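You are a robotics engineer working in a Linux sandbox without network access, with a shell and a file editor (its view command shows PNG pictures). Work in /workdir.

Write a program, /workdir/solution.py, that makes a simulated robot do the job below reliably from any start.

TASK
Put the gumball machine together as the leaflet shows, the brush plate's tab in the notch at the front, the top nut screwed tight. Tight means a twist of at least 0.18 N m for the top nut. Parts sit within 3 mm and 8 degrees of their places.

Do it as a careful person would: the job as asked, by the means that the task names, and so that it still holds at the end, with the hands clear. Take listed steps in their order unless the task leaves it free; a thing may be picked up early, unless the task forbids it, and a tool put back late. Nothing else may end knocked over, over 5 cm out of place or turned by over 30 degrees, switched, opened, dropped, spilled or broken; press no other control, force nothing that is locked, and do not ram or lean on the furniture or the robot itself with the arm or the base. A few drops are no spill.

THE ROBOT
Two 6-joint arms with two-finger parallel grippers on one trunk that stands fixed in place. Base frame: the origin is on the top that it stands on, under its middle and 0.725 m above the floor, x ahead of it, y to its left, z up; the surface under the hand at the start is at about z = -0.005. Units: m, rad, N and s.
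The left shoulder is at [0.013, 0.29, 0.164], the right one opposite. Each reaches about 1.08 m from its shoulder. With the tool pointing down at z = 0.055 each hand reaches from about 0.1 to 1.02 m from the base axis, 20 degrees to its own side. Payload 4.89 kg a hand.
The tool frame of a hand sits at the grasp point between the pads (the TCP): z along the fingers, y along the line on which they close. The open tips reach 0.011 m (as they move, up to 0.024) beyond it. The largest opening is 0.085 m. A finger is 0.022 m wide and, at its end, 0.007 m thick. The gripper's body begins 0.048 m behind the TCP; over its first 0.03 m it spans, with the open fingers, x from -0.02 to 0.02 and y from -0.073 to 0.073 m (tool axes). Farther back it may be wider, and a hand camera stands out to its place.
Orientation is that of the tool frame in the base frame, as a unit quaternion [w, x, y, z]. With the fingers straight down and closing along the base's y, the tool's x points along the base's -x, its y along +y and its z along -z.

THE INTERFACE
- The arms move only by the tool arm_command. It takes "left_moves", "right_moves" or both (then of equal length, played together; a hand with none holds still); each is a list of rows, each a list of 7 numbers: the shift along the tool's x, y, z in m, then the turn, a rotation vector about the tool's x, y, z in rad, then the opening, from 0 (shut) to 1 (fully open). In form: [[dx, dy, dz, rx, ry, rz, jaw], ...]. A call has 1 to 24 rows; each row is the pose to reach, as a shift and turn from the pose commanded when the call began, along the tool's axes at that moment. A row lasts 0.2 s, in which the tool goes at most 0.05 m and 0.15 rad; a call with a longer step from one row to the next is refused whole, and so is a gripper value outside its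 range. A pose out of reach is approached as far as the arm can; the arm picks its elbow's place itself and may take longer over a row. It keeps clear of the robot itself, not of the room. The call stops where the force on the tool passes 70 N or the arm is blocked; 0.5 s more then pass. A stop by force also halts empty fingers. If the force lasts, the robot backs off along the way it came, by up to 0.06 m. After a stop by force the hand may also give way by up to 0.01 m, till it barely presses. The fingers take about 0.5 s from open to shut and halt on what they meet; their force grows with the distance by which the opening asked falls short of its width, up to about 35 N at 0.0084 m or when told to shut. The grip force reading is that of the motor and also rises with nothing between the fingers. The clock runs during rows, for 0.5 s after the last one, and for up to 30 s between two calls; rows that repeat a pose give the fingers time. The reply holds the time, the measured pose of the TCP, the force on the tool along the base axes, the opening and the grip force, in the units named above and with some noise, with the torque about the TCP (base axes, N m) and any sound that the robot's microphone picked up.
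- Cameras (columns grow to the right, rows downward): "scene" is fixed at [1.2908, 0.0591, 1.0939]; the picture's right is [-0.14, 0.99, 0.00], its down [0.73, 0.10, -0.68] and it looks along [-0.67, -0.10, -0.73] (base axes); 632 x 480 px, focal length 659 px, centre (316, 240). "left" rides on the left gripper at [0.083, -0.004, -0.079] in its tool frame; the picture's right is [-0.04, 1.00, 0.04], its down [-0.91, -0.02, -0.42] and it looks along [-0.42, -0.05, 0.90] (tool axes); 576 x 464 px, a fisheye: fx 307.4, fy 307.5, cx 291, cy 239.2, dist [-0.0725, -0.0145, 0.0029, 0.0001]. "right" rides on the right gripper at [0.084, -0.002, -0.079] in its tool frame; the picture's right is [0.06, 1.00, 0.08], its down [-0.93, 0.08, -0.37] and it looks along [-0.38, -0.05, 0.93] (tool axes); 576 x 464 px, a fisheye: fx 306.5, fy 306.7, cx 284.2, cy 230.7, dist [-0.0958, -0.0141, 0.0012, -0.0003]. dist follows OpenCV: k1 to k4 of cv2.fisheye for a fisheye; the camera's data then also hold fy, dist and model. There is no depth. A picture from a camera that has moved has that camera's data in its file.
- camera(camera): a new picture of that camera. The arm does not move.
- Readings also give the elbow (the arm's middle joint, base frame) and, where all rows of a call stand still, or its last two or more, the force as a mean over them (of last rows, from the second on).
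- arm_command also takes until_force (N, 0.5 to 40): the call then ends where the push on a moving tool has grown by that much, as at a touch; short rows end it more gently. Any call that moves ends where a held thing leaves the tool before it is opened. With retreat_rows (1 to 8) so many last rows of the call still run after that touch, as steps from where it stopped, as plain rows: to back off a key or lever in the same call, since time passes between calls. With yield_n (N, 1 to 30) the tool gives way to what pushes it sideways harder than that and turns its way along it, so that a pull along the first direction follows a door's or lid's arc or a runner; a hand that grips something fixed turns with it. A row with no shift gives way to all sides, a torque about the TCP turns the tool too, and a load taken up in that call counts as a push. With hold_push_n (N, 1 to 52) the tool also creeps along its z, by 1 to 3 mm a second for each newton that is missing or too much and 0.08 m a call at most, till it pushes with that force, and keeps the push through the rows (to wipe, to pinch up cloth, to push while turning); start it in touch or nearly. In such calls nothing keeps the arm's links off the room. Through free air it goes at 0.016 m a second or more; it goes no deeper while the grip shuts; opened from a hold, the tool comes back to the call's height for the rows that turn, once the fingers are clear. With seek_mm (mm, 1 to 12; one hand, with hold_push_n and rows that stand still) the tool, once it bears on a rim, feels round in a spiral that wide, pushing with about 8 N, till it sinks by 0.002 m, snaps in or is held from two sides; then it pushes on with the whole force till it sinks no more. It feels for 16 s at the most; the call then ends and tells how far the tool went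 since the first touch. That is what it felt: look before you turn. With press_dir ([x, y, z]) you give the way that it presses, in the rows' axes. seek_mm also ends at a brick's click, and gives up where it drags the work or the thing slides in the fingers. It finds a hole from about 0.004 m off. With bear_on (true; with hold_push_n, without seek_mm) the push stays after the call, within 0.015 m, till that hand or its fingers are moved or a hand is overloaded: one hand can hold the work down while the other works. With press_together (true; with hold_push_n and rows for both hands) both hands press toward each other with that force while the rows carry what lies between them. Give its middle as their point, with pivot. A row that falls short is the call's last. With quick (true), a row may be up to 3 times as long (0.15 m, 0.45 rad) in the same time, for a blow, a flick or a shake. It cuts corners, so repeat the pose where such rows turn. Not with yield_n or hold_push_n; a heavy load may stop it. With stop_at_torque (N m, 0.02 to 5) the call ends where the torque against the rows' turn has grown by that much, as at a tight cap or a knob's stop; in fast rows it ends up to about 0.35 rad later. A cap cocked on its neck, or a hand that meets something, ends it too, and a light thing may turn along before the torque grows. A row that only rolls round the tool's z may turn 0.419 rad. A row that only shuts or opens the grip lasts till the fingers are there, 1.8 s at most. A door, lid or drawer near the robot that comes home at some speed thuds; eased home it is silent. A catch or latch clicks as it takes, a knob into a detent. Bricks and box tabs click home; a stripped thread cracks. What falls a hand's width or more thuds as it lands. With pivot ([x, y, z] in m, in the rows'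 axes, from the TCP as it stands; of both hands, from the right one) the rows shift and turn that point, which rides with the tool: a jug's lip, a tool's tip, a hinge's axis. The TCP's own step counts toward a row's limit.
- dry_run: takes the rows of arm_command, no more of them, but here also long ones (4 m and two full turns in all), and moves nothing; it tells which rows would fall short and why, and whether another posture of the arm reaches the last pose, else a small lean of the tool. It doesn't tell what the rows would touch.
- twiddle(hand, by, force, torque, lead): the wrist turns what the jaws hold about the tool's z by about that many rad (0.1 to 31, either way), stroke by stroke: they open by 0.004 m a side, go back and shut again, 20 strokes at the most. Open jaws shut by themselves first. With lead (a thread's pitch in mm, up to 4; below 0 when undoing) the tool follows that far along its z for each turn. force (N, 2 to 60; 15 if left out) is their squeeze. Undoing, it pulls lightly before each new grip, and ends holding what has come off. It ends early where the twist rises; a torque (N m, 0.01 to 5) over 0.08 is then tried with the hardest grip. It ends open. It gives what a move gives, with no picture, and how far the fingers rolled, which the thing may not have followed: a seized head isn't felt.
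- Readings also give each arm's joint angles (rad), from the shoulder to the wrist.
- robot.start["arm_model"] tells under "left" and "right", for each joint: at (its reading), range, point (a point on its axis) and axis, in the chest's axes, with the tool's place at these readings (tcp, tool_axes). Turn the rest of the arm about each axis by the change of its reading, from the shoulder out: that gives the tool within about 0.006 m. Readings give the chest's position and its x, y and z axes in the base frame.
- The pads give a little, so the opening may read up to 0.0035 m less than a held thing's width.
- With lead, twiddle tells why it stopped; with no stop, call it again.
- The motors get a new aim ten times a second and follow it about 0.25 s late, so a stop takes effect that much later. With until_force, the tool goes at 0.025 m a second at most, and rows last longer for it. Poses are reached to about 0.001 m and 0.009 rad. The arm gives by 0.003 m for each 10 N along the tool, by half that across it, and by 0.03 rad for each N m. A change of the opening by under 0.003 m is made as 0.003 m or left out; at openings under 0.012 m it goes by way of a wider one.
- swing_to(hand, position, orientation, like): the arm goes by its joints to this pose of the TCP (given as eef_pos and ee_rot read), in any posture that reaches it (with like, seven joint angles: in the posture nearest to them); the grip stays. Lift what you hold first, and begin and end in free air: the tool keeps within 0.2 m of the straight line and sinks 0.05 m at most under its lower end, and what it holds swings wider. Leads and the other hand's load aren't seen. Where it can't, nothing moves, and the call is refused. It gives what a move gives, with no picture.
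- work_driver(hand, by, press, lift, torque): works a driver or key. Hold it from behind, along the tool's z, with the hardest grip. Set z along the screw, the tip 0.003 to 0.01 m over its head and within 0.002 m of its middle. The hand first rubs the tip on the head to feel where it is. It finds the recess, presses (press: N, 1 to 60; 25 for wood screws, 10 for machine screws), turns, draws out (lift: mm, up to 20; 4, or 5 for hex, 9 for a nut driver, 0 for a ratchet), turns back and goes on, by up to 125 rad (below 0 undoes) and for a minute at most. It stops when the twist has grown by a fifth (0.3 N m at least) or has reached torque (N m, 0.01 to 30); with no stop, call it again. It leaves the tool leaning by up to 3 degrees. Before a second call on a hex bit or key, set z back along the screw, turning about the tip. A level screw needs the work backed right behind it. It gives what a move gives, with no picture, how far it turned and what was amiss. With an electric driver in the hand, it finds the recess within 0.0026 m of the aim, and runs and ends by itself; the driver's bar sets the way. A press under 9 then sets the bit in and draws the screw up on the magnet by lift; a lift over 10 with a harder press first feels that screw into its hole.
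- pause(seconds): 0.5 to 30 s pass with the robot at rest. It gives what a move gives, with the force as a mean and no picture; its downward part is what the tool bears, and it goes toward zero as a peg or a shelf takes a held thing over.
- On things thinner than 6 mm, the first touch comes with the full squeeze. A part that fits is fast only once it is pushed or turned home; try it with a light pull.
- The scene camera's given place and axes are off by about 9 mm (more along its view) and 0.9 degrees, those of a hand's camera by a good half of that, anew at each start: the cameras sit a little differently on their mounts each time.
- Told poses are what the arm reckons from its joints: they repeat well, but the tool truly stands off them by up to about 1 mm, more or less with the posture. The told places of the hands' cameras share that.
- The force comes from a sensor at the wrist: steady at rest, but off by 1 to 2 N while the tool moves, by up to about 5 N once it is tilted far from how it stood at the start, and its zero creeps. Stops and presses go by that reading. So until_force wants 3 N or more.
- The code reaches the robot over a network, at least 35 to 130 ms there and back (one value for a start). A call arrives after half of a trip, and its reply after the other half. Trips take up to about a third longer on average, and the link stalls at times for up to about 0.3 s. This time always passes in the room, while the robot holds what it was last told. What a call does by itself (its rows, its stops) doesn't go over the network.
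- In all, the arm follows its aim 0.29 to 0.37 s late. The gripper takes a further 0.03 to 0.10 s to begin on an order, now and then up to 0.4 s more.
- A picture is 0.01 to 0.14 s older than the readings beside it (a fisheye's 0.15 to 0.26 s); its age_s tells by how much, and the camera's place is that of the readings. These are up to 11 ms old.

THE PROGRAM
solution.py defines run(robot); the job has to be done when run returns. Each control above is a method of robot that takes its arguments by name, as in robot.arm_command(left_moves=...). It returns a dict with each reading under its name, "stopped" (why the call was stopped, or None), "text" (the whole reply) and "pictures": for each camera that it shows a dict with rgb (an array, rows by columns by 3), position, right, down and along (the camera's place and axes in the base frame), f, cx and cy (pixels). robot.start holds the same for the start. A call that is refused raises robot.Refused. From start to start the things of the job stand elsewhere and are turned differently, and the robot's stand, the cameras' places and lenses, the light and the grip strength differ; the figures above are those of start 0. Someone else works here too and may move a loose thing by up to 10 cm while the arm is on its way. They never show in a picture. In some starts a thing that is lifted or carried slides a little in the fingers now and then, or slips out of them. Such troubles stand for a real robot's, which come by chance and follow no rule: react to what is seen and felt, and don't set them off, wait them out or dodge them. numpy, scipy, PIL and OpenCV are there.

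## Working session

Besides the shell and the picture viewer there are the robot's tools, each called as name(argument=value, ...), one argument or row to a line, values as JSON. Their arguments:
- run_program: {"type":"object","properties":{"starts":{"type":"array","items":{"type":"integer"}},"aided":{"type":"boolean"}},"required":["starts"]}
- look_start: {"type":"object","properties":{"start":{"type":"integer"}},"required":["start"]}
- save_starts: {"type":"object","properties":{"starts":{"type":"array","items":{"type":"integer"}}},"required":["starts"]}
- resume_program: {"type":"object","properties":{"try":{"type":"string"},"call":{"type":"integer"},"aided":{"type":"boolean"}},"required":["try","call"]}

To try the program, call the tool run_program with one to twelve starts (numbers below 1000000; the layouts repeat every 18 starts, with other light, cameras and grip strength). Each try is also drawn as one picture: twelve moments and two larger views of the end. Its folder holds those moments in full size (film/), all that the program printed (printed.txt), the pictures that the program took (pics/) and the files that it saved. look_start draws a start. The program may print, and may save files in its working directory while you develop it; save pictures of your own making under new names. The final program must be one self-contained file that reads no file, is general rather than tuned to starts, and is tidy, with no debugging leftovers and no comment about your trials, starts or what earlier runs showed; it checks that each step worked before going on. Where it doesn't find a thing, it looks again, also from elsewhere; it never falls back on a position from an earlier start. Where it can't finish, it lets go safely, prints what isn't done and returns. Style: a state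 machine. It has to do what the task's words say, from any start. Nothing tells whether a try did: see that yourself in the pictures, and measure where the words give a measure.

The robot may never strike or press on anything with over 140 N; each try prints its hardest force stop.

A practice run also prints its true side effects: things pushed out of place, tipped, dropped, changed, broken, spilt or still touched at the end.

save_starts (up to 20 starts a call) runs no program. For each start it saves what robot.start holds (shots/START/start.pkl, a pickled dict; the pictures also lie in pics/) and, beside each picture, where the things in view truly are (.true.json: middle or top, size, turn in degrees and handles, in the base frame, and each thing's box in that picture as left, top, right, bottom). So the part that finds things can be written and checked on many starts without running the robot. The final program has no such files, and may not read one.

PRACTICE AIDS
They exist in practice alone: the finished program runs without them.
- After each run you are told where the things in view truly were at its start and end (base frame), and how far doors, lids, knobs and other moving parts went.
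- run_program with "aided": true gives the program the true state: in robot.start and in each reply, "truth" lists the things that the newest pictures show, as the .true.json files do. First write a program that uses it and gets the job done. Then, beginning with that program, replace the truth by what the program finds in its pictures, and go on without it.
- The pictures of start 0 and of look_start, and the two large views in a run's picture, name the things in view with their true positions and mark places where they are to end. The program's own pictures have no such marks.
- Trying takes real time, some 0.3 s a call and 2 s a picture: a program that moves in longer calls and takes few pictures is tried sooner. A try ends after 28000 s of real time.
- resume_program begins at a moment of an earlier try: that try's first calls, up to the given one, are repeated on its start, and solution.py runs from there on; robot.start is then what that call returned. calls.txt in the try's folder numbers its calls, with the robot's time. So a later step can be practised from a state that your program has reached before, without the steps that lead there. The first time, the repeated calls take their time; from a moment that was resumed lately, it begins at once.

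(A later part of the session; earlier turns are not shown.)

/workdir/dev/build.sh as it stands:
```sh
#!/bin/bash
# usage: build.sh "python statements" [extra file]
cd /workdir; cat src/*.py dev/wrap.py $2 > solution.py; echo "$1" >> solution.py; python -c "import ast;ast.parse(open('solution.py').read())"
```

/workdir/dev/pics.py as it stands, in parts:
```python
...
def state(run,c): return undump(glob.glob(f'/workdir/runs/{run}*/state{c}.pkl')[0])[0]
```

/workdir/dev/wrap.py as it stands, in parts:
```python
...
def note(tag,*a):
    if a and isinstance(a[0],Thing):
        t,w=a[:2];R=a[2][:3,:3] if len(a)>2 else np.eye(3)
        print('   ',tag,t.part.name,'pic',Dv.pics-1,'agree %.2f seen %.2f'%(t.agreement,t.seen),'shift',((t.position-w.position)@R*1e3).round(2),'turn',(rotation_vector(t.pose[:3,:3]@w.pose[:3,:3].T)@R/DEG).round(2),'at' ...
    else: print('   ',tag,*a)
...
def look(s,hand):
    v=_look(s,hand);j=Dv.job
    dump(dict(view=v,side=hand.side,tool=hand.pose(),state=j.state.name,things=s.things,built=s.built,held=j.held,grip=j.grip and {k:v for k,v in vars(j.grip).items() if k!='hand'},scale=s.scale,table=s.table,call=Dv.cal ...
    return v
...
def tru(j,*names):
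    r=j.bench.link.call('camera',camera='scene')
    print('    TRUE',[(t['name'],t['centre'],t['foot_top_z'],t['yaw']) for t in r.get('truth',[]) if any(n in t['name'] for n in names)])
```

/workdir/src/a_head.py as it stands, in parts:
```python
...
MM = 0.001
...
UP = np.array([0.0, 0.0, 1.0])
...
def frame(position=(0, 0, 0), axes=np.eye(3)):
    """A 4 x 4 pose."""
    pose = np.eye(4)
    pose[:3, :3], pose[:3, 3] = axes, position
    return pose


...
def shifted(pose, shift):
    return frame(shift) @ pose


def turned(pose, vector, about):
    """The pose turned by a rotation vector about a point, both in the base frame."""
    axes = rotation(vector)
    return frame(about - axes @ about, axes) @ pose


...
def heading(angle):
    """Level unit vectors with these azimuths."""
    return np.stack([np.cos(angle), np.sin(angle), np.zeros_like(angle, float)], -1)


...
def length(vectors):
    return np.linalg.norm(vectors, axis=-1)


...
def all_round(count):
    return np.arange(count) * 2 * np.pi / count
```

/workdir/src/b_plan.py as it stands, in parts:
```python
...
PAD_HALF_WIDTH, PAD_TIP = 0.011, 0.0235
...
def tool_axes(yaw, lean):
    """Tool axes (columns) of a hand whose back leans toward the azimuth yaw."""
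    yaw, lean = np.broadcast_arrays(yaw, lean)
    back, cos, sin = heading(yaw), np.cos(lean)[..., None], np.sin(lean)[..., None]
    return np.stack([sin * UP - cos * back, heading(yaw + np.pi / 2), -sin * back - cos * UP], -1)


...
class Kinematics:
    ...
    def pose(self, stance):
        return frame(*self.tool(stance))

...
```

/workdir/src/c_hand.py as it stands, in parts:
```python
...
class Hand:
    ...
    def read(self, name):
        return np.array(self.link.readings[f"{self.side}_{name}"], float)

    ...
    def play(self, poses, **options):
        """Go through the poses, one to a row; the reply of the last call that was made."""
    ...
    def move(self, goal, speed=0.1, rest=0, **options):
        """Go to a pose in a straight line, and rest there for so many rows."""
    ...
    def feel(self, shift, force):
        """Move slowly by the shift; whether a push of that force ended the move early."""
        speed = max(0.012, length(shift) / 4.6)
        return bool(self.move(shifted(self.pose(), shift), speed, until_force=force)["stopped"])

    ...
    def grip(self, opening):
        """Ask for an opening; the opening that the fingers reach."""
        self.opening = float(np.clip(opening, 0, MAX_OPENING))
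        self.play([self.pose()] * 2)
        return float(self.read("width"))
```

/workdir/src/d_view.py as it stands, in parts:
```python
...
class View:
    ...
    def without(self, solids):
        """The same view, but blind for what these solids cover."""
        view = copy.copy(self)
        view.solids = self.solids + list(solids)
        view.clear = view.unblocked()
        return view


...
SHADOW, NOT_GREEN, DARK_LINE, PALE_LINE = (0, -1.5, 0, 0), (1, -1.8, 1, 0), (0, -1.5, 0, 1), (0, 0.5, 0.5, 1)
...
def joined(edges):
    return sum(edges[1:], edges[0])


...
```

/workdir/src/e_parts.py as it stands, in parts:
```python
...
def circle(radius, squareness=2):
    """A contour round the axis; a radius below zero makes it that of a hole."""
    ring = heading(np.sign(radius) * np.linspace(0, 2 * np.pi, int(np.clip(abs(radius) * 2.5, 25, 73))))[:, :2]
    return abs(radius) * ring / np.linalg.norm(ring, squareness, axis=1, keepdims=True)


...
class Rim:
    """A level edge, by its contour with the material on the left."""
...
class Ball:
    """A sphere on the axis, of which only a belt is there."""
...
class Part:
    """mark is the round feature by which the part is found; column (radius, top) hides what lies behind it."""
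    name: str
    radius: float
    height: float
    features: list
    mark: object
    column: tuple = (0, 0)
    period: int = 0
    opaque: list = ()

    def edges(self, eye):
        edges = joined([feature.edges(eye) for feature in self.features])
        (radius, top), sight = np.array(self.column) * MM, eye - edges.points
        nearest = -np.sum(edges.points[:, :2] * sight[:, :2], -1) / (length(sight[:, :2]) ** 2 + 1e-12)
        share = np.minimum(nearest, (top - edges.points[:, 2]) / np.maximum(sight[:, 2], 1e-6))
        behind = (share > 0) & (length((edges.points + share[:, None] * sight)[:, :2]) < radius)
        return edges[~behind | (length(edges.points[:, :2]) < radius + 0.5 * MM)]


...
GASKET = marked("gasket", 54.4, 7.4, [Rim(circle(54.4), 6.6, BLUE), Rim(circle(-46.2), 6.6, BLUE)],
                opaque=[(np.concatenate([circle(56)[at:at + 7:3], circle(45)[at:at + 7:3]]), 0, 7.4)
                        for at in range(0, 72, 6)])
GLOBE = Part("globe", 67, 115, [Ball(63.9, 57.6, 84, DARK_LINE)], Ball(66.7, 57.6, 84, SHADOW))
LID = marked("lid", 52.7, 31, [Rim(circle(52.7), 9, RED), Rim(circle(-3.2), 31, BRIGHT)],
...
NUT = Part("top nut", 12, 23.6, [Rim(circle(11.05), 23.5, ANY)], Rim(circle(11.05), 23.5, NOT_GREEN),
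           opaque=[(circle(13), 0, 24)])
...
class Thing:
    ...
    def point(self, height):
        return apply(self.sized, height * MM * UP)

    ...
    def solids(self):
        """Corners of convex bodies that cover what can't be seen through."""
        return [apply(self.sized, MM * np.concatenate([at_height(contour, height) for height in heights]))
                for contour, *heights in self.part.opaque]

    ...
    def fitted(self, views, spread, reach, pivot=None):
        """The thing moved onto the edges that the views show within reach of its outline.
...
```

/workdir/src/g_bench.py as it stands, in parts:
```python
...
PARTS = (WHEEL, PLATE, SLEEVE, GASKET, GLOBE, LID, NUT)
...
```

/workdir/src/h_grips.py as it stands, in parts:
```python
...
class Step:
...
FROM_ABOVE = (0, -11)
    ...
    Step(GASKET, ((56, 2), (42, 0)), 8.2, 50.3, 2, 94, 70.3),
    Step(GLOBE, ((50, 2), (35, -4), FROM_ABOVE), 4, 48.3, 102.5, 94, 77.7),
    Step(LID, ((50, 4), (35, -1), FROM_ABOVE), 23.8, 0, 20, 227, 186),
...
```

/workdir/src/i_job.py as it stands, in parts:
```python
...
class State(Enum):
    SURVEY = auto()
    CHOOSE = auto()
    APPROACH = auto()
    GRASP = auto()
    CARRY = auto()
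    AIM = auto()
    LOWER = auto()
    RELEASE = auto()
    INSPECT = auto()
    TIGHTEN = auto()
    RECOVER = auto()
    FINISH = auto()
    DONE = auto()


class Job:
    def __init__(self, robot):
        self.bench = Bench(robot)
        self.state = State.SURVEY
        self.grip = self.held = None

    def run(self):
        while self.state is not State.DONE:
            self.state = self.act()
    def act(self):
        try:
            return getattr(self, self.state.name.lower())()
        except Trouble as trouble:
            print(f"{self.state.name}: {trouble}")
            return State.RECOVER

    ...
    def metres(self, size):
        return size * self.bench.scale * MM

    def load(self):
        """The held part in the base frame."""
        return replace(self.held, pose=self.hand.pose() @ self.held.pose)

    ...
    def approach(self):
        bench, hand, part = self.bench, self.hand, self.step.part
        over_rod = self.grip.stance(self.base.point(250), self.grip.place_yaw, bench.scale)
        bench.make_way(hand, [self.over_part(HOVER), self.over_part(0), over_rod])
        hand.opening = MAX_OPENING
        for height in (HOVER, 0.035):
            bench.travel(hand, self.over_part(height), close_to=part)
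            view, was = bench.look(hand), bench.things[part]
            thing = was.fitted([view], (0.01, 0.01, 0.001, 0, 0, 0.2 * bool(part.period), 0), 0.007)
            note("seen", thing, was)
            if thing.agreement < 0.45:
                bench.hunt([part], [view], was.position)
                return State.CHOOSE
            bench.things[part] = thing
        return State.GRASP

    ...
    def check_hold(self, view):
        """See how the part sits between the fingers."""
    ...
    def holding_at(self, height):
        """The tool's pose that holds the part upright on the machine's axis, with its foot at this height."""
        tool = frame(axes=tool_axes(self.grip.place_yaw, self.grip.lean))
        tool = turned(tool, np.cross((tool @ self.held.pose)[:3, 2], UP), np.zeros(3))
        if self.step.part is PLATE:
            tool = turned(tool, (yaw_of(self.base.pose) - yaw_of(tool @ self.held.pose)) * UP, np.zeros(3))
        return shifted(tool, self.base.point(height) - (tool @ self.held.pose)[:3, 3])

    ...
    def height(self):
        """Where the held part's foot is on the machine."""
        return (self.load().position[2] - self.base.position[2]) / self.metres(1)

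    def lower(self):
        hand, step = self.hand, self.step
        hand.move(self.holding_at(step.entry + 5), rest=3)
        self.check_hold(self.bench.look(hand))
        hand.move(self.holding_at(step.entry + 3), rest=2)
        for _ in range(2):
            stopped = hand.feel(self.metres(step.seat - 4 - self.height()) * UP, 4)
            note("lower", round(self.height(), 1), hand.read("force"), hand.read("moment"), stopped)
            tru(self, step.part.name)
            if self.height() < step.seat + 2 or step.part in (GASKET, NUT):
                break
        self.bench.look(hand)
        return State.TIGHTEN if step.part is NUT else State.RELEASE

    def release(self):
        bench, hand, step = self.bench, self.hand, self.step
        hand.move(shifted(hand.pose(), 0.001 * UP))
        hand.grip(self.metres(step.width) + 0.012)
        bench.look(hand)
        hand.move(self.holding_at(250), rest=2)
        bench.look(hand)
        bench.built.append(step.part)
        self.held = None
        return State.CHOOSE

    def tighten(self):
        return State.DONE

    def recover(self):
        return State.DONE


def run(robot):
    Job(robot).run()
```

View /tmp/v.png

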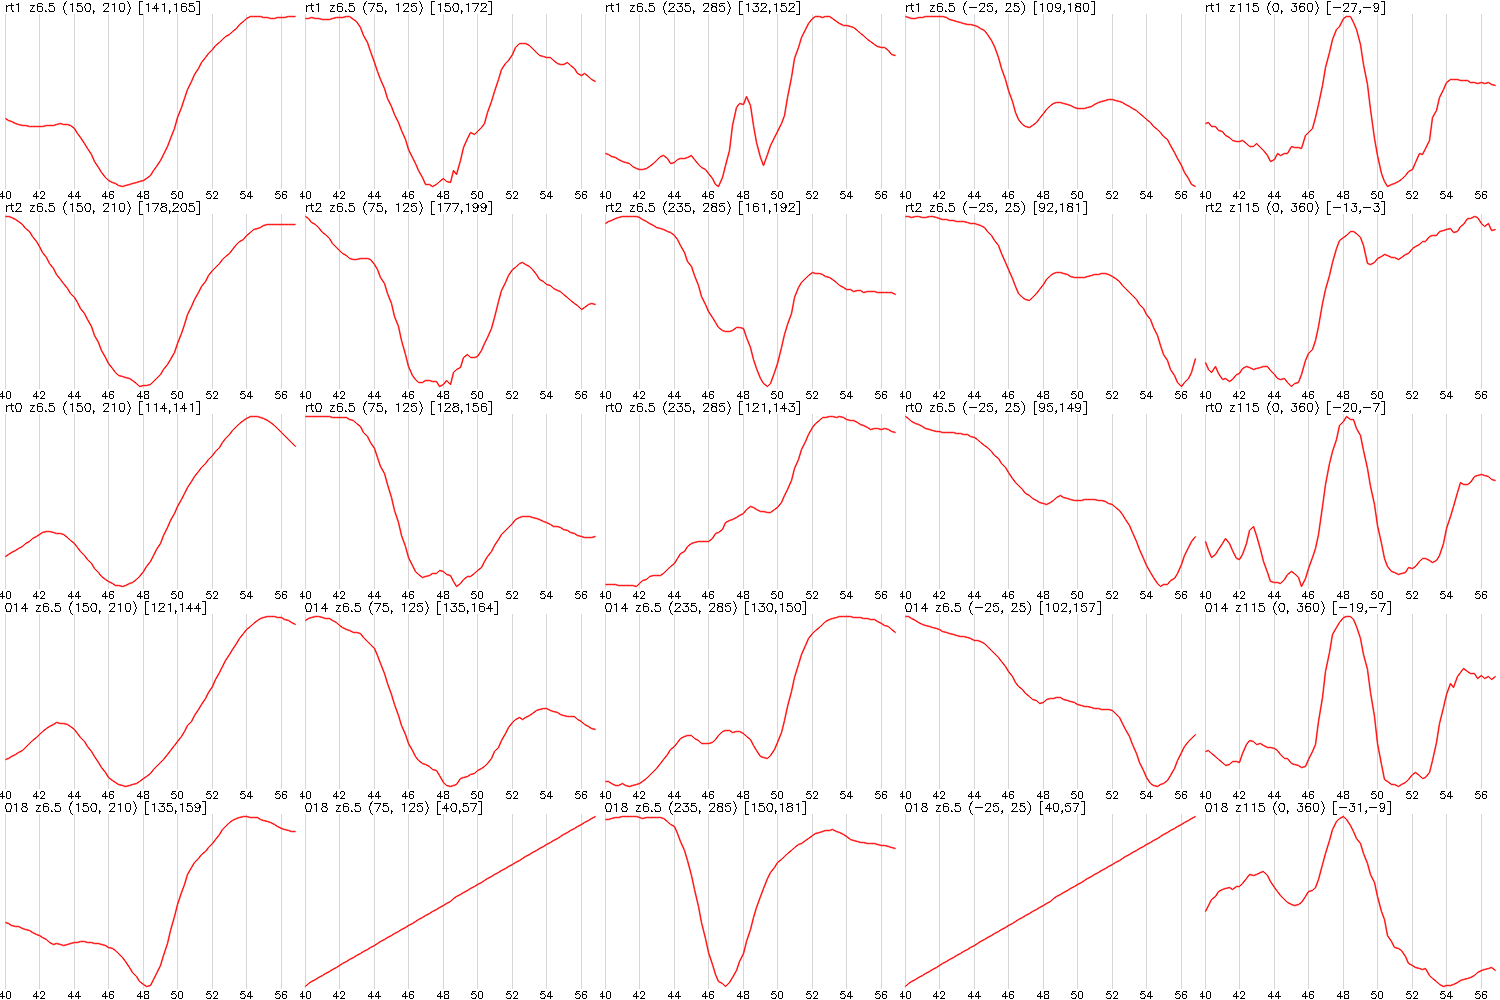

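```bash
cd /workdir && python - <<'EOF'
p='src/e_parts.py';s=open(p).read()
s=s.replace('''GLOBE = Part("globe", 67, 115, [Ball(63.9, 57.6, 84, DARK_LINE)], Ball(66.7, 57.6, 84, SHADOW))''','''GLOBE = Part("globe", 67, 115, [Ball(63.9, 57.6, 84, DARK_LINE)], Ball(66.7, 57.6, 84, SHADOW),
             details=[Rim(circle(-46.5), 115, NOT_GREEN), Rim(circle(49.8), 115, NOT_GREEN),
                      Rim(circle(47.5), 6.5, DARK_LINE)])''')
s=s.replace('''    opaque: list = ()

    def edges(self, eye):
        edges = joined([feature.edges(eye) for feature in self.features])
''','''    opaque: list = ()
    details: list = ()

    def edges(self, eye):
        close = length(eye - self.height * MM * UP) < 0.21
        edges = joined([feature.edges(eye) for feature in [*self.features, *self.details * int(close)]])
''')
open(p,'w').write(s)
p='src/h_grips.py';s=open(p).read()
s=s.replace("Step(GLOBE, ((50, 2), (35, -4), FROM_ABOVE)","Step(GLOBE, ((42, -1), FROM_ABOVE)")
open(p,'w').write(s)
p='src/i_job.py';s=open(p).read()
s=s.replace("(0.01, 0.01, 0.001, 0, 0, 0.2 * bool(part.period), 0)","(0.01, 0.01, 0, 0, 0, 0.2 * bool(part.period), 0)")
s=s.replace("    INSPECT = auto()","    PRESS = auto()\n    INSPECT = auto()")
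a=s.index("    def lower(self):");b=s.index("    def tighten")
s=s[:a]+'''    def lower(self):
        hand, step = self.hand, self.step
        hand.move(self.holding_at(step.entry + 5), rest=3)
        view = self.bench.look(hand)
        self.check_hold(view)
        if step.aside:
            base = self.base.fitted([view.without(self.load().solids())], (0.002, 0.002, 0, 0, 0, 0, 0), 0.002)
            note("collar", base, self.base)
        hand.move(self.holding_at(step.entry + 3), rest=2)
        stuck, shifts = np.inf, []
        for _ in range(40):
            hand.feel(self.metres(step.seat - 4 - self.height()) * UP, 4)
            note("lower", round(self.height(), 1), hand.read("force"), hand.read("moment"), hand.pose()[:2, 3])
            if self.height() < step.seat + 7 or step.part in (GASKET, NUT):
                break
            if self.height() < stuck - 2:
                stuck, middle, shifts = self.height(), shifted(hand.pose(), 0.002 * UP), list(TAPS)
            hand.move(shifted(middle, shifts.pop(0)), rest=1)
        tru(self, step.part.name)
        self.bench.look(hand)
        return State.TIGHTEN if step.part is NUT else State.RELEASE

    def release(self):
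        bench, hand, step = self.bench, self.hand, self.step
        hand.move(shifted(hand.pose(), 0.0005 * UP))
        hand.grip(self.metres(step.width) + 0.012)
        if step.part is GASKET:
            return State.PRESS
        return State.INSPECT

    def press(self):
        hand, axes = self.hand, tool_axes(self.grip.place_yaw, self.grip.lean)

        def tips_at(aside, height):
            return frame(self.base.point(height) + aside - axes @ (-PAD_HALF_WIDTH, 0, PAD_TIP), axes)

        hand.move(shifted(hand.pose(), 0.012 * UP))
        hand.grip(0)
        for side in self.grip.side * np.array([1, -1, 1, -1]):
            aside = side * (self.metres(45.1) + 0.014) * axes[:, 1]
            hand.move(tips_at(aside, 104), rest=2)
            hand.feel(-self.metres(34) * UP, 6)
            note("press", (hand.pose()[2, 3] - tips_at(aside, 0)[2, 3]) / self.metres(1), hand.read("force"))
            hand.move(tips_at(aside, 104))
            tru(self, "gasket")
            hand.move(tips_at(0.04 * heading(self.grip.place_yaw), 106))
        return State.INSPECT

    def inspect(self):
        bench, hand, step = self.bench, self.hand, self.step
        hand.move(shifted(hand.pose(), self.metres(250 - self.height()) * UP), rest=2)
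        bench.look(hand)
        tru(self, step.part.name)
        bench.built.append(step.part)
        self.held = None
        return State.CHOOSE

'''+s[b:]
s=s.replace("class Job:","TAPS = np.concatenate([0.0007 * ring * heading(all_round(6 * ring)) for ring in (1, 2, 3)])\n\n\nclass Job:")
open(p,'w').write(s)
EOF
cat > /tmp/probe.py <<'EOF'
def probe(j):
    if j.state.name=='SURVEY': j.state=j.act();j.bench.built=list(PARTS[:3])
    while j.state.name not in('TIGHTEN','DONE'): j.state=j.act()
    j.act();h=j.hand;B=j.bench
    def say(r): print([l for l in r['text'].split('\n') if not l.startswith(('left','right','chest'))],round(j.height(),1),h.pose()[:3,3],h.read('force'),h.read('moment'))
    for a in (-2.4,2.4,2.4):
        p=h.pose();c=j.load().position
        say(h.play([turned(p,-x*UP,c) for x in np.linspace(0,a,21)[1:]],hold_push_n=4));tru(j,'top nut')
    print('pull',h.feel(.003*UP,3),j.height(),h.read('force'))
EOF
dev/build.sh "" /tmp/probe.py
```

```text
(no output)
```

run_program(
  starts=[1],
  aided=true,
)

```text
start 1: the program ran to its end; ended at 481 s after 310 calls; force stops 0; side effects: gum knob is still touched; picture: runs/020_start1/film.png
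truly, at the start (base frame, m): candy wheel middle [0.226, -0.279, 0.009], turned 146.0 degrees; brush plate middle [0.273, -0.051, 0.004], turned 157.0 degrees; rod sleeve middle [0.496, -0.221, 0.037], turned 144.0 degrees; gasket middle [0.762, -0.349, -0.001], turned 98.0 degrees; globe middle [0.175, 0.133, 0.056], turned 65.0 degrees; gumball machine lid middle [0.462, -0.427, 0.011], turned 150.0 degrees; top nut middle [0.147, -0.052, 0.007], turned 162.0 degrees; leaflet middle [0.338, -0.6, 0.118], turned 130.0 degrees; gumball machine base middle [0.345, -0.166, 0.116], turned 121.0 degrees
truly, at the end (base frame, m): candy wheel middle [0.226, -0.279, 0.009], turned 146.0 degrees; brush plate middle [0.273, -0.051, 0.004], turned 157.0 degrees; rod sleeve middle [0.496, -0.221, 0.037], turned 144.0 degrees; gasket middle [0.339, -0.168, 0.08], turned 107.0 degrees; globe middle [0.34, -0.171, 0.145], turned 20.0 degrees; gumball machine lid middle [0.339, -0.168, 0.221], turned -178.0 degrees; top nut middle [0.337, -0.17, 0.252], turned 32.0 degrees; gumball machine base middle [0.344, -0.166, 0.116], turned 121.0 degrees
-0.07  0.5  -0.12] [ 0.3474 -0.1688]
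    TRUE [('gumball machine lid', [0.341, -0.172, 0.227], [0.209, 0.244], -180.0)]
[call 269 t 415 real 517] 5 RELEASE
[call 271 t 418 real 521] 5 INSPECT
    TRUE [('gumball machine lid', [0.339, -0.168, 0.221], [0.196, 0.246], -178.0)]
[call 274 t 420 real 524] 6 CHOOSE
    grip left {'hold': (0, -11), 'side': 0, 'pick_yaw': 292, 'place_yaw': 300}
[call 274 t 420 real 524] 6 APPROACH
    seen top nut pic 49 agree 0.96 seen 1.00 shift [-0.32  0.22  0.  ] turn [0. 0. 0.] at [ 0.1471 -0.052  -0.0042]
    seen top nut pic 50 agree 0.62 seen 1.00 shift [-0.04 -0.22  0.  ] turn [0. 0. 0.] at [ 0.1471 -0.0523 -0.0042]
[call 279 t 432 real 533] 6 GRASP
    width 0.0256 0.02557643364554025
    held top nut pic 51 agree 0.75 seen 0.77 shift [-1.   -0.12  1.18] turn [-0.6   0.55  0.  ] at [ 0.1466 -0.0514 -0.003 ]
    held top nut pic 52 agree 0.79 seen 0.77 shift [-0.51 -0.27 -0.04] turn [-0.26  0.29  0.  ] at [ 0.1463 -0.0511  0.0981]
[call 287 t 442 real 543] 6 CARRY
[call 288 t 448 real 548] 6 AIM
    held top nut pic 53 agree 0.71 seen 0.81 shift [-0.37 -0.19  0.63] turn [-0.29  0.24 -0.  ] at [ 0.3394 -0.1684  0.2672]
    base base pic 55 agree 0.38 seen 2.00 shift [-0.57  0.03  1.97] turn [ 0.    0.   -0.45] at [ 0.3386 -0.1692 -0.0035]
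      single base pic 55 agree 0.27 seen 1.00 shift [0.5  0.15 0.  ] turn [ 0.    0.   -0.63] at [ 0.3391 -0.1691 -0.0035]
      single base pic 55 agree 0.50 seen 1.00 shift [-0.04 -0.08  0.  ] turn [0.   0.   0.14] at [ 0.3386 -0.1693 -0.0035]
    held top nut pic 56 agree 0.71 seen 0.81 shift [ 0.42 -0.13 -0.36] turn [-0.11 -0.08 -0.  ] at [ 0.339  -0.17    0.2674]
[call 297 t 460 real 563] 6 LOWER
    held top nut pic 58 agree 0.78 seen 0.81 shift [ 0.2  -0.3  -0.23] turn [-0.17 -0.18  0.  ] at [ 0.3386 -0.169   0.2437]
    lower 228.8 [ 0.3 -0.1  0.5] [-0.01  0.    0.01] [ 0.3388 -0.1708]
    TRUE [('top nut', [0.339, -0.17, 0.251], [0.238, 0.264], 169.0)]
[call 303 t 465 real 570] 6 TIGHTEN
['time: 469.7'] 228.8 [ 0.3389 -0.1692  0.2658] [1.2 0.1 3.7] [ 0.01 -0.09 -0.01]
    TRUE [('top nut', [0.338, -0.169, 0.251], [0.238, 0.264], -53.0)]
['time: 474.7'] 228.5 [ 0.3384 -0.1703  0.2655] [-2.2 -1.3  5.7] [-0.02  0.08  0.02]
    TRUE [('top nut', [0.339, -0.17, 0.25], [0.237, 0.263], 169.0)]
['time: 479.6'] 228.6 [ 0.3372 -0.1691  0.2656] [-1.  -0.9  3.3] [ 0.01  0.05 -0.01]
    TRUE [('top nut', [0.337, -0.17, 0.251], [0.238, 0.264], 32.0)]
pull False 230.19403729869 [-0.1  0.1 -0.4]
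```

```bash
cd /workdir; grep -v -E 'single|seen [a-z]|CARRY|GRASP|APPROACH|width' runs/020_start1/printed.txt | cut -c1-115 | head -90
```

```text
[call 0 t 0 real 0] 0 SURVEY
[call 31 t 78 real 69] 3 CHOOSE
    grip right {'hold': (56, 2), 'side': -1, 'pick_yaw': 322, 'place_yaw': 330}
    held gasket pic 15 agree 0.94 seen 0.65 shift [-0.46  0.59 -1.11] turn [-0.35 -0.44  0.  ] at [ 0.7627 -0.3482 
    held gasket pic 16 agree 0.87 seen 0.65 shift [-0.29  0.14 -0.82] turn [ 0.02 -0.33  0.  ] at [ 0.763  -0.3479 
[call 46 t 111 real 99] 3 AIM
    held gasket pic 17 agree 0.79 seen 0.65 shift [ 0.42 -0.36  0.74] turn [0.13 0.73 0.  ] at [ 0.3392 -0.1699  0.
    base base pic 19 agree 0.82 seen 1.45 shift [ 0.02  0.03 -1.18] turn [ 0.    0.   -0.32] at [ 0.3391 -0.1694 -0
    held gasket pic 20 agree 0.79 seen 0.65 shift [0.09 0.38 0.02] turn [ 0.13 -0.17 -0.  ] at [ 0.3391 -0.1693  0.
[call 55 t 126 real 118] 3 LOWER
    held gasket pic 22 agree 0.85 seen 0.65 shift [-0.33 -0.04  0.4 ] turn [ 0.23 -0.15  0.  ] at [ 0.3385 -0.1689 
    collar base pic 22 agree 0.72 seen 0.40 shift [-0.26  1.28  0.  ] turn [0. 0. 0.] at [ 0.3389 -0.1681 -0.0054]
    lower 90.8 [ 0.8 -2.2 -1.7] [ 0.41  0.36 -0.22] [ 0.3232 -0.222 ]
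    TRUE [('gasket', [0.34, -0.169, 0.095], [0.09, 0.1], 105.0)]
[call 61 t 132 real 127] 3 RELEASE
[call 63 t 135 real 129] 3 PRESS
    press 80.5300904983136 [ 0.6 -2.2 -3.1]
    TRUE [('gasket', [0.34, -0.17, 0.087], [0.068, 0.107], 106.0)]
    press 94.23020228309714 [ 0.8 -1.7 -4.2]
    TRUE [('gasket', [0.34, -0.17, 0.087], [0.068, 0.105], 106.0)]
    press 79.02870838491265 [ 0.9 -2.2 -3.1]
    TRUE [('gasket', [0.34, -0.17, 0.086], [0.066, 0.106], 106.0)]
    press 93.47951122639668 [ 1.5 -2.1 -3.7]
    TRUE [('gasket', [0.34, -0.17, 0.086], [0.066, 0.105], 106.0)]
[call 85 t 167 real 156] 3 INSPECT
    TRUE [('gasket', [0.34, -0.17, 0.086], [0.066, 0.105], 106.0)]
[call 88 t 170 real 159] 4 CHOOSE
    grip right {'hold': (42, -1), 'side': -1, 'pick_yaw': 60, 'place_yaw': 375}
    held globe pic 27 agree 0.69 seen 0.59 shift [ 1.25  0.7  -1.26] turn [ 0.69 -0.29  0.  ] at [ 0.1747  0.1348 -
    held globe pic 28 agree 0.64 seen 0.58 shift [-0.01 -0.54  0.11] turn [-0.22  0.02 -0.  ] at [0.1746 0.1346 0.0
[call 103 t 198 real 185] 4 AIM
    held globe pic 29 agree 0.59 seen 0.59 shift [ 0.56 -0.41 -0.46] turn [-0.35 -0.3  -0.  ] at [ 0.3393 -0.1684  
    base base pic 31 agree 0.64 seen 1.95 shift [ 0.14 -0.23  1.1 ] turn [0.   0.   0.04] at [ 0.3393 -0.1696 -0.00
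    held globe pic 32 agree 0.59 seen 0.58 shift [ 0.05  0.02 -0.1 ] turn [0.18 0.04 0.  ] at [ 0.3391 -0.1683  0.2
[call 112 t 208 real 201] 4 LOWER
    held globe pic 34 agree 0.52 seen 0.60 shift [-1.62 -0.19  0.06] turn [-0.01  0.94  0.  ] at [ 0.3376 -0.17    
    collar base pic 34 agree 0.65 seen 0.57 shift [ 0.23 -0.49  0.  ] turn [0. 0. 0.] at [ 0.3395 -0.1701 -0.0043]
    lower 88.3 [ 1.2  0.3 -4.2] [-0.14  0.28 -0.06] [ 0.3602 -0.217 ]
    lower 87.6 [ 0.9  0.2 -4.7] [-0.15  0.32 -0.06] [ 0.3607 -0.2159]
    lower 87.0 [ 1.6 -0.1 -4. ] [-0.08  0.29 -0.09] [ 0.3605 -0.2169]
    lower 87.6 [ 1.5  0.1 -4.5] [-0.15  0.36 -0.07] [ 0.3596 -0.2162]
    lower 87.0 [ 1.4  0.2 -4.9] [-0.16  0.37 -0.06] [ 0.3596 -0.2169]
    lower 85.9 [ 1.7  0.4 -4.8] [-0.17  0.41 -0.05] [ 0.3602 -0.2178]
    lower 85.9 [ 1.6  0.4 -4.7] [-0.17  0.39 -0.06] [ 0.3605 -0.2176]
    lower 86.1 [ 1.2  0.7 -4.5] [-0.19  0.34 -0.02] [ 0.3604 -0.2173]
    lower 85.9 [ 1.5  0.5 -4.5] [-0.19  0.34 -0.05] [ 0.3599 -0.2167]
    lower 85.8 [ 1.   0.4 -4.9] [-0.18  0.33 -0.04] [ 0.3596 -0.2183]
    lower 85.2 [ 1.4  0.9 -4.6] [-0.18  0.35 -0.03] [ 0.3593 -0.2184]
    lower 85.2 [ 1.5  0.6 -4.8] [-0.17  0.4  -0.05] [ 0.3605 -0.2186]
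    lower 85.1 [ 1.1 -0.3 -4. ] [-0.17  0.4  -0.03] [ 0.3617 -0.2171]
    lower 85.5 [ 1.8  0.2 -4.1] [-0.15  0.35 -0.09] [ 0.3614 -0.2173]
    lower 85.1 [ 1.3  0.7 -4.7] [-0.19  0.35 -0.04] [ 0.3614 -0.217 ]
    lower 85.0 [ 1.7  0.  -4.4] [-0.11  0.39 -0.08] [ 0.3608 -0.2158]
    lower 85.1 [ 1.4  0.2 -4.6] [-0.13  0.34 -0.06] [ 0.3595 -0.2167]
    lower 85.1 [ 1.6  0.4 -4.9] [-0.18  0.37 -0.08] [ 0.3583 -0.2169]
    lower 84.9 [ 1.6  0.4 -4.9] [-0.17  0.38 -0.04] [ 0.3587 -0.2176]
    lower 84.1 [ 1.5  0.  -4.3] [-0.09  0.34 -0.09] [ 0.3589 -0.2185]
    TRUE [('globe', [0.339, -0.171, 0.148], [0.086, 0.21], 19.0)]
[call 156 t 264 real 271] 4 RELEASE
[call 158 t 267 real 274] 4 INSPECT
    TRUE [('globe', [0.339, -0.173, 0.146], [0.08, 0.211], 20.0)]
[call 161 t 270 real 277] 5 CHOOSE
    grip right {'hold': (50, 4), 'side': 0, 'pick_yaw': 338, 'place_yaw': 382}
    held lid pic 39 agree 1.00 seen 0.67 shift [-0.25 -0.06 -0.87] turn [-0.05  0.06  0.  ] at [ 0.4618 -0.4262 -0.
    held lid pic 40 agree 0.76 seen 0.67 shift [ 0.04 -0.08 -0.37] turn [ 0.13 -0.44 -0.  ] at [ 0.4619 -0.4259  0.
[call 175 t 295 real 301] 5 AIM
    held lid pic 41 agree 0.67 seen 0.68 shift [-0.79 -0.11 -0.17] turn [-0.22 -1.76  0.  ] at [ 0.3381 -0.1697  0.
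    base base pic 43 agree 0.72 seen 1.05 shift [-0.1   0.32 -1.17] turn [0.   0.   0.87] at [ 0.3392 -0.1693 -0.00
    held lid pic 44 agree 0.67 seen 0.68 shift [-0.11  0.07 -0.34] turn [-0.4  -0.26  0.  ] at [ 0.339  -0.1692  0.
[call 184 t 310 real 321] 5 LOWER
    held lid pic 46 agree 0.67 seen 0.68 shift [0.29 0.15 0.54] turn [-0.18  0.84 -0.  ] at [ 0.3395 -0.1688  0.242
    lower 208.1 [ 1.7  0.8 -4.2] [-0.12  0.43 -0.08] [ 0.3471 -0.1668]
    lower 208.9 [ 0.5  0.6 -3.9] [-0.14  0.43 -0.06] [ 0.3478 -0.166 ]
    lower 202.0 [-0.1  2.2 -4. ] [-0.16  0.46  0.  ] [ 0.3468 -0.1668]
    lower 203.0 [-1.3  2.  -5.9] [-0.13  0.53 -0.1 ] [ 0.3471 -0.167 ]
    lower 202.5 [-1.2  1.1 -5.3] [-0.1   0.49 -0.12] [ 0.3471 -0.1664]
    lower 199.9 [ 1.8  0.9 -4.4] [-0.19  0.44 -0.04] [ 0.3468 -0.1663]
    lower 199.6 [-0.7  1.4 -4.9] [-0.13  0.43 -0.03] [ 0.3471 -0.1663]
    lower 199.3 [-1.  -1.5 -6.2] [-0.2   0.57 -0.05] [ 0.3472 -0.1661]
    lower 198.7 [-1.2 -1.8 -5.9] [-0.18  0.59 -0.08] [ 0.3469 -0.1656]
    lower 200.4 [ 1.2  0.8 -4.7] [-0.19  0.44 -0.03] [ 0.3465 -0.1661]
    lower 199.8 [ 1.1  0.7 -4.1] [-0.12  0.39 -0.08] [ 0.3468 -0.1665]
    lower 198.7 [ 1.5  0.8 -3.8] [-0.11  0.47 -0.09] [ 0.3468 -0.1669]
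    lower 199.2 [-1.2  0.9 -5.4] [-0.09  0.48 -0.15] [ 0.3471 -0.1664]
    lower 199.7 [-2.3 -1.5 -6. ] [-0.22  0.54 -0.02] [ 0.3472 -0.1659]
    lower 200.4 [-2.5 -1.8 -6.2] [-0.17  0.52 -0.13] [ 0.3477 -0.1652]
    lower 201.6 [-2.4 -2.6 -6.3] [-0.21  0.52 -0.09] [ 0.347  -0.1656]
    lower 201.4 [ 0.3 -2.5 -5.8] [-0.25  0.47 -0.05] [ 0.3468 -0.1654]
    lower 200.9 [ 0.9 -2.7 -5.9] [-0.24  0.48 -0.06] [ 0.3463 -0.1652]
    lower 199.7 [ 1.9 -0.4 -4.7] [-0.14  0.44 -0.13] [ 0.3459 -0.1654]
```

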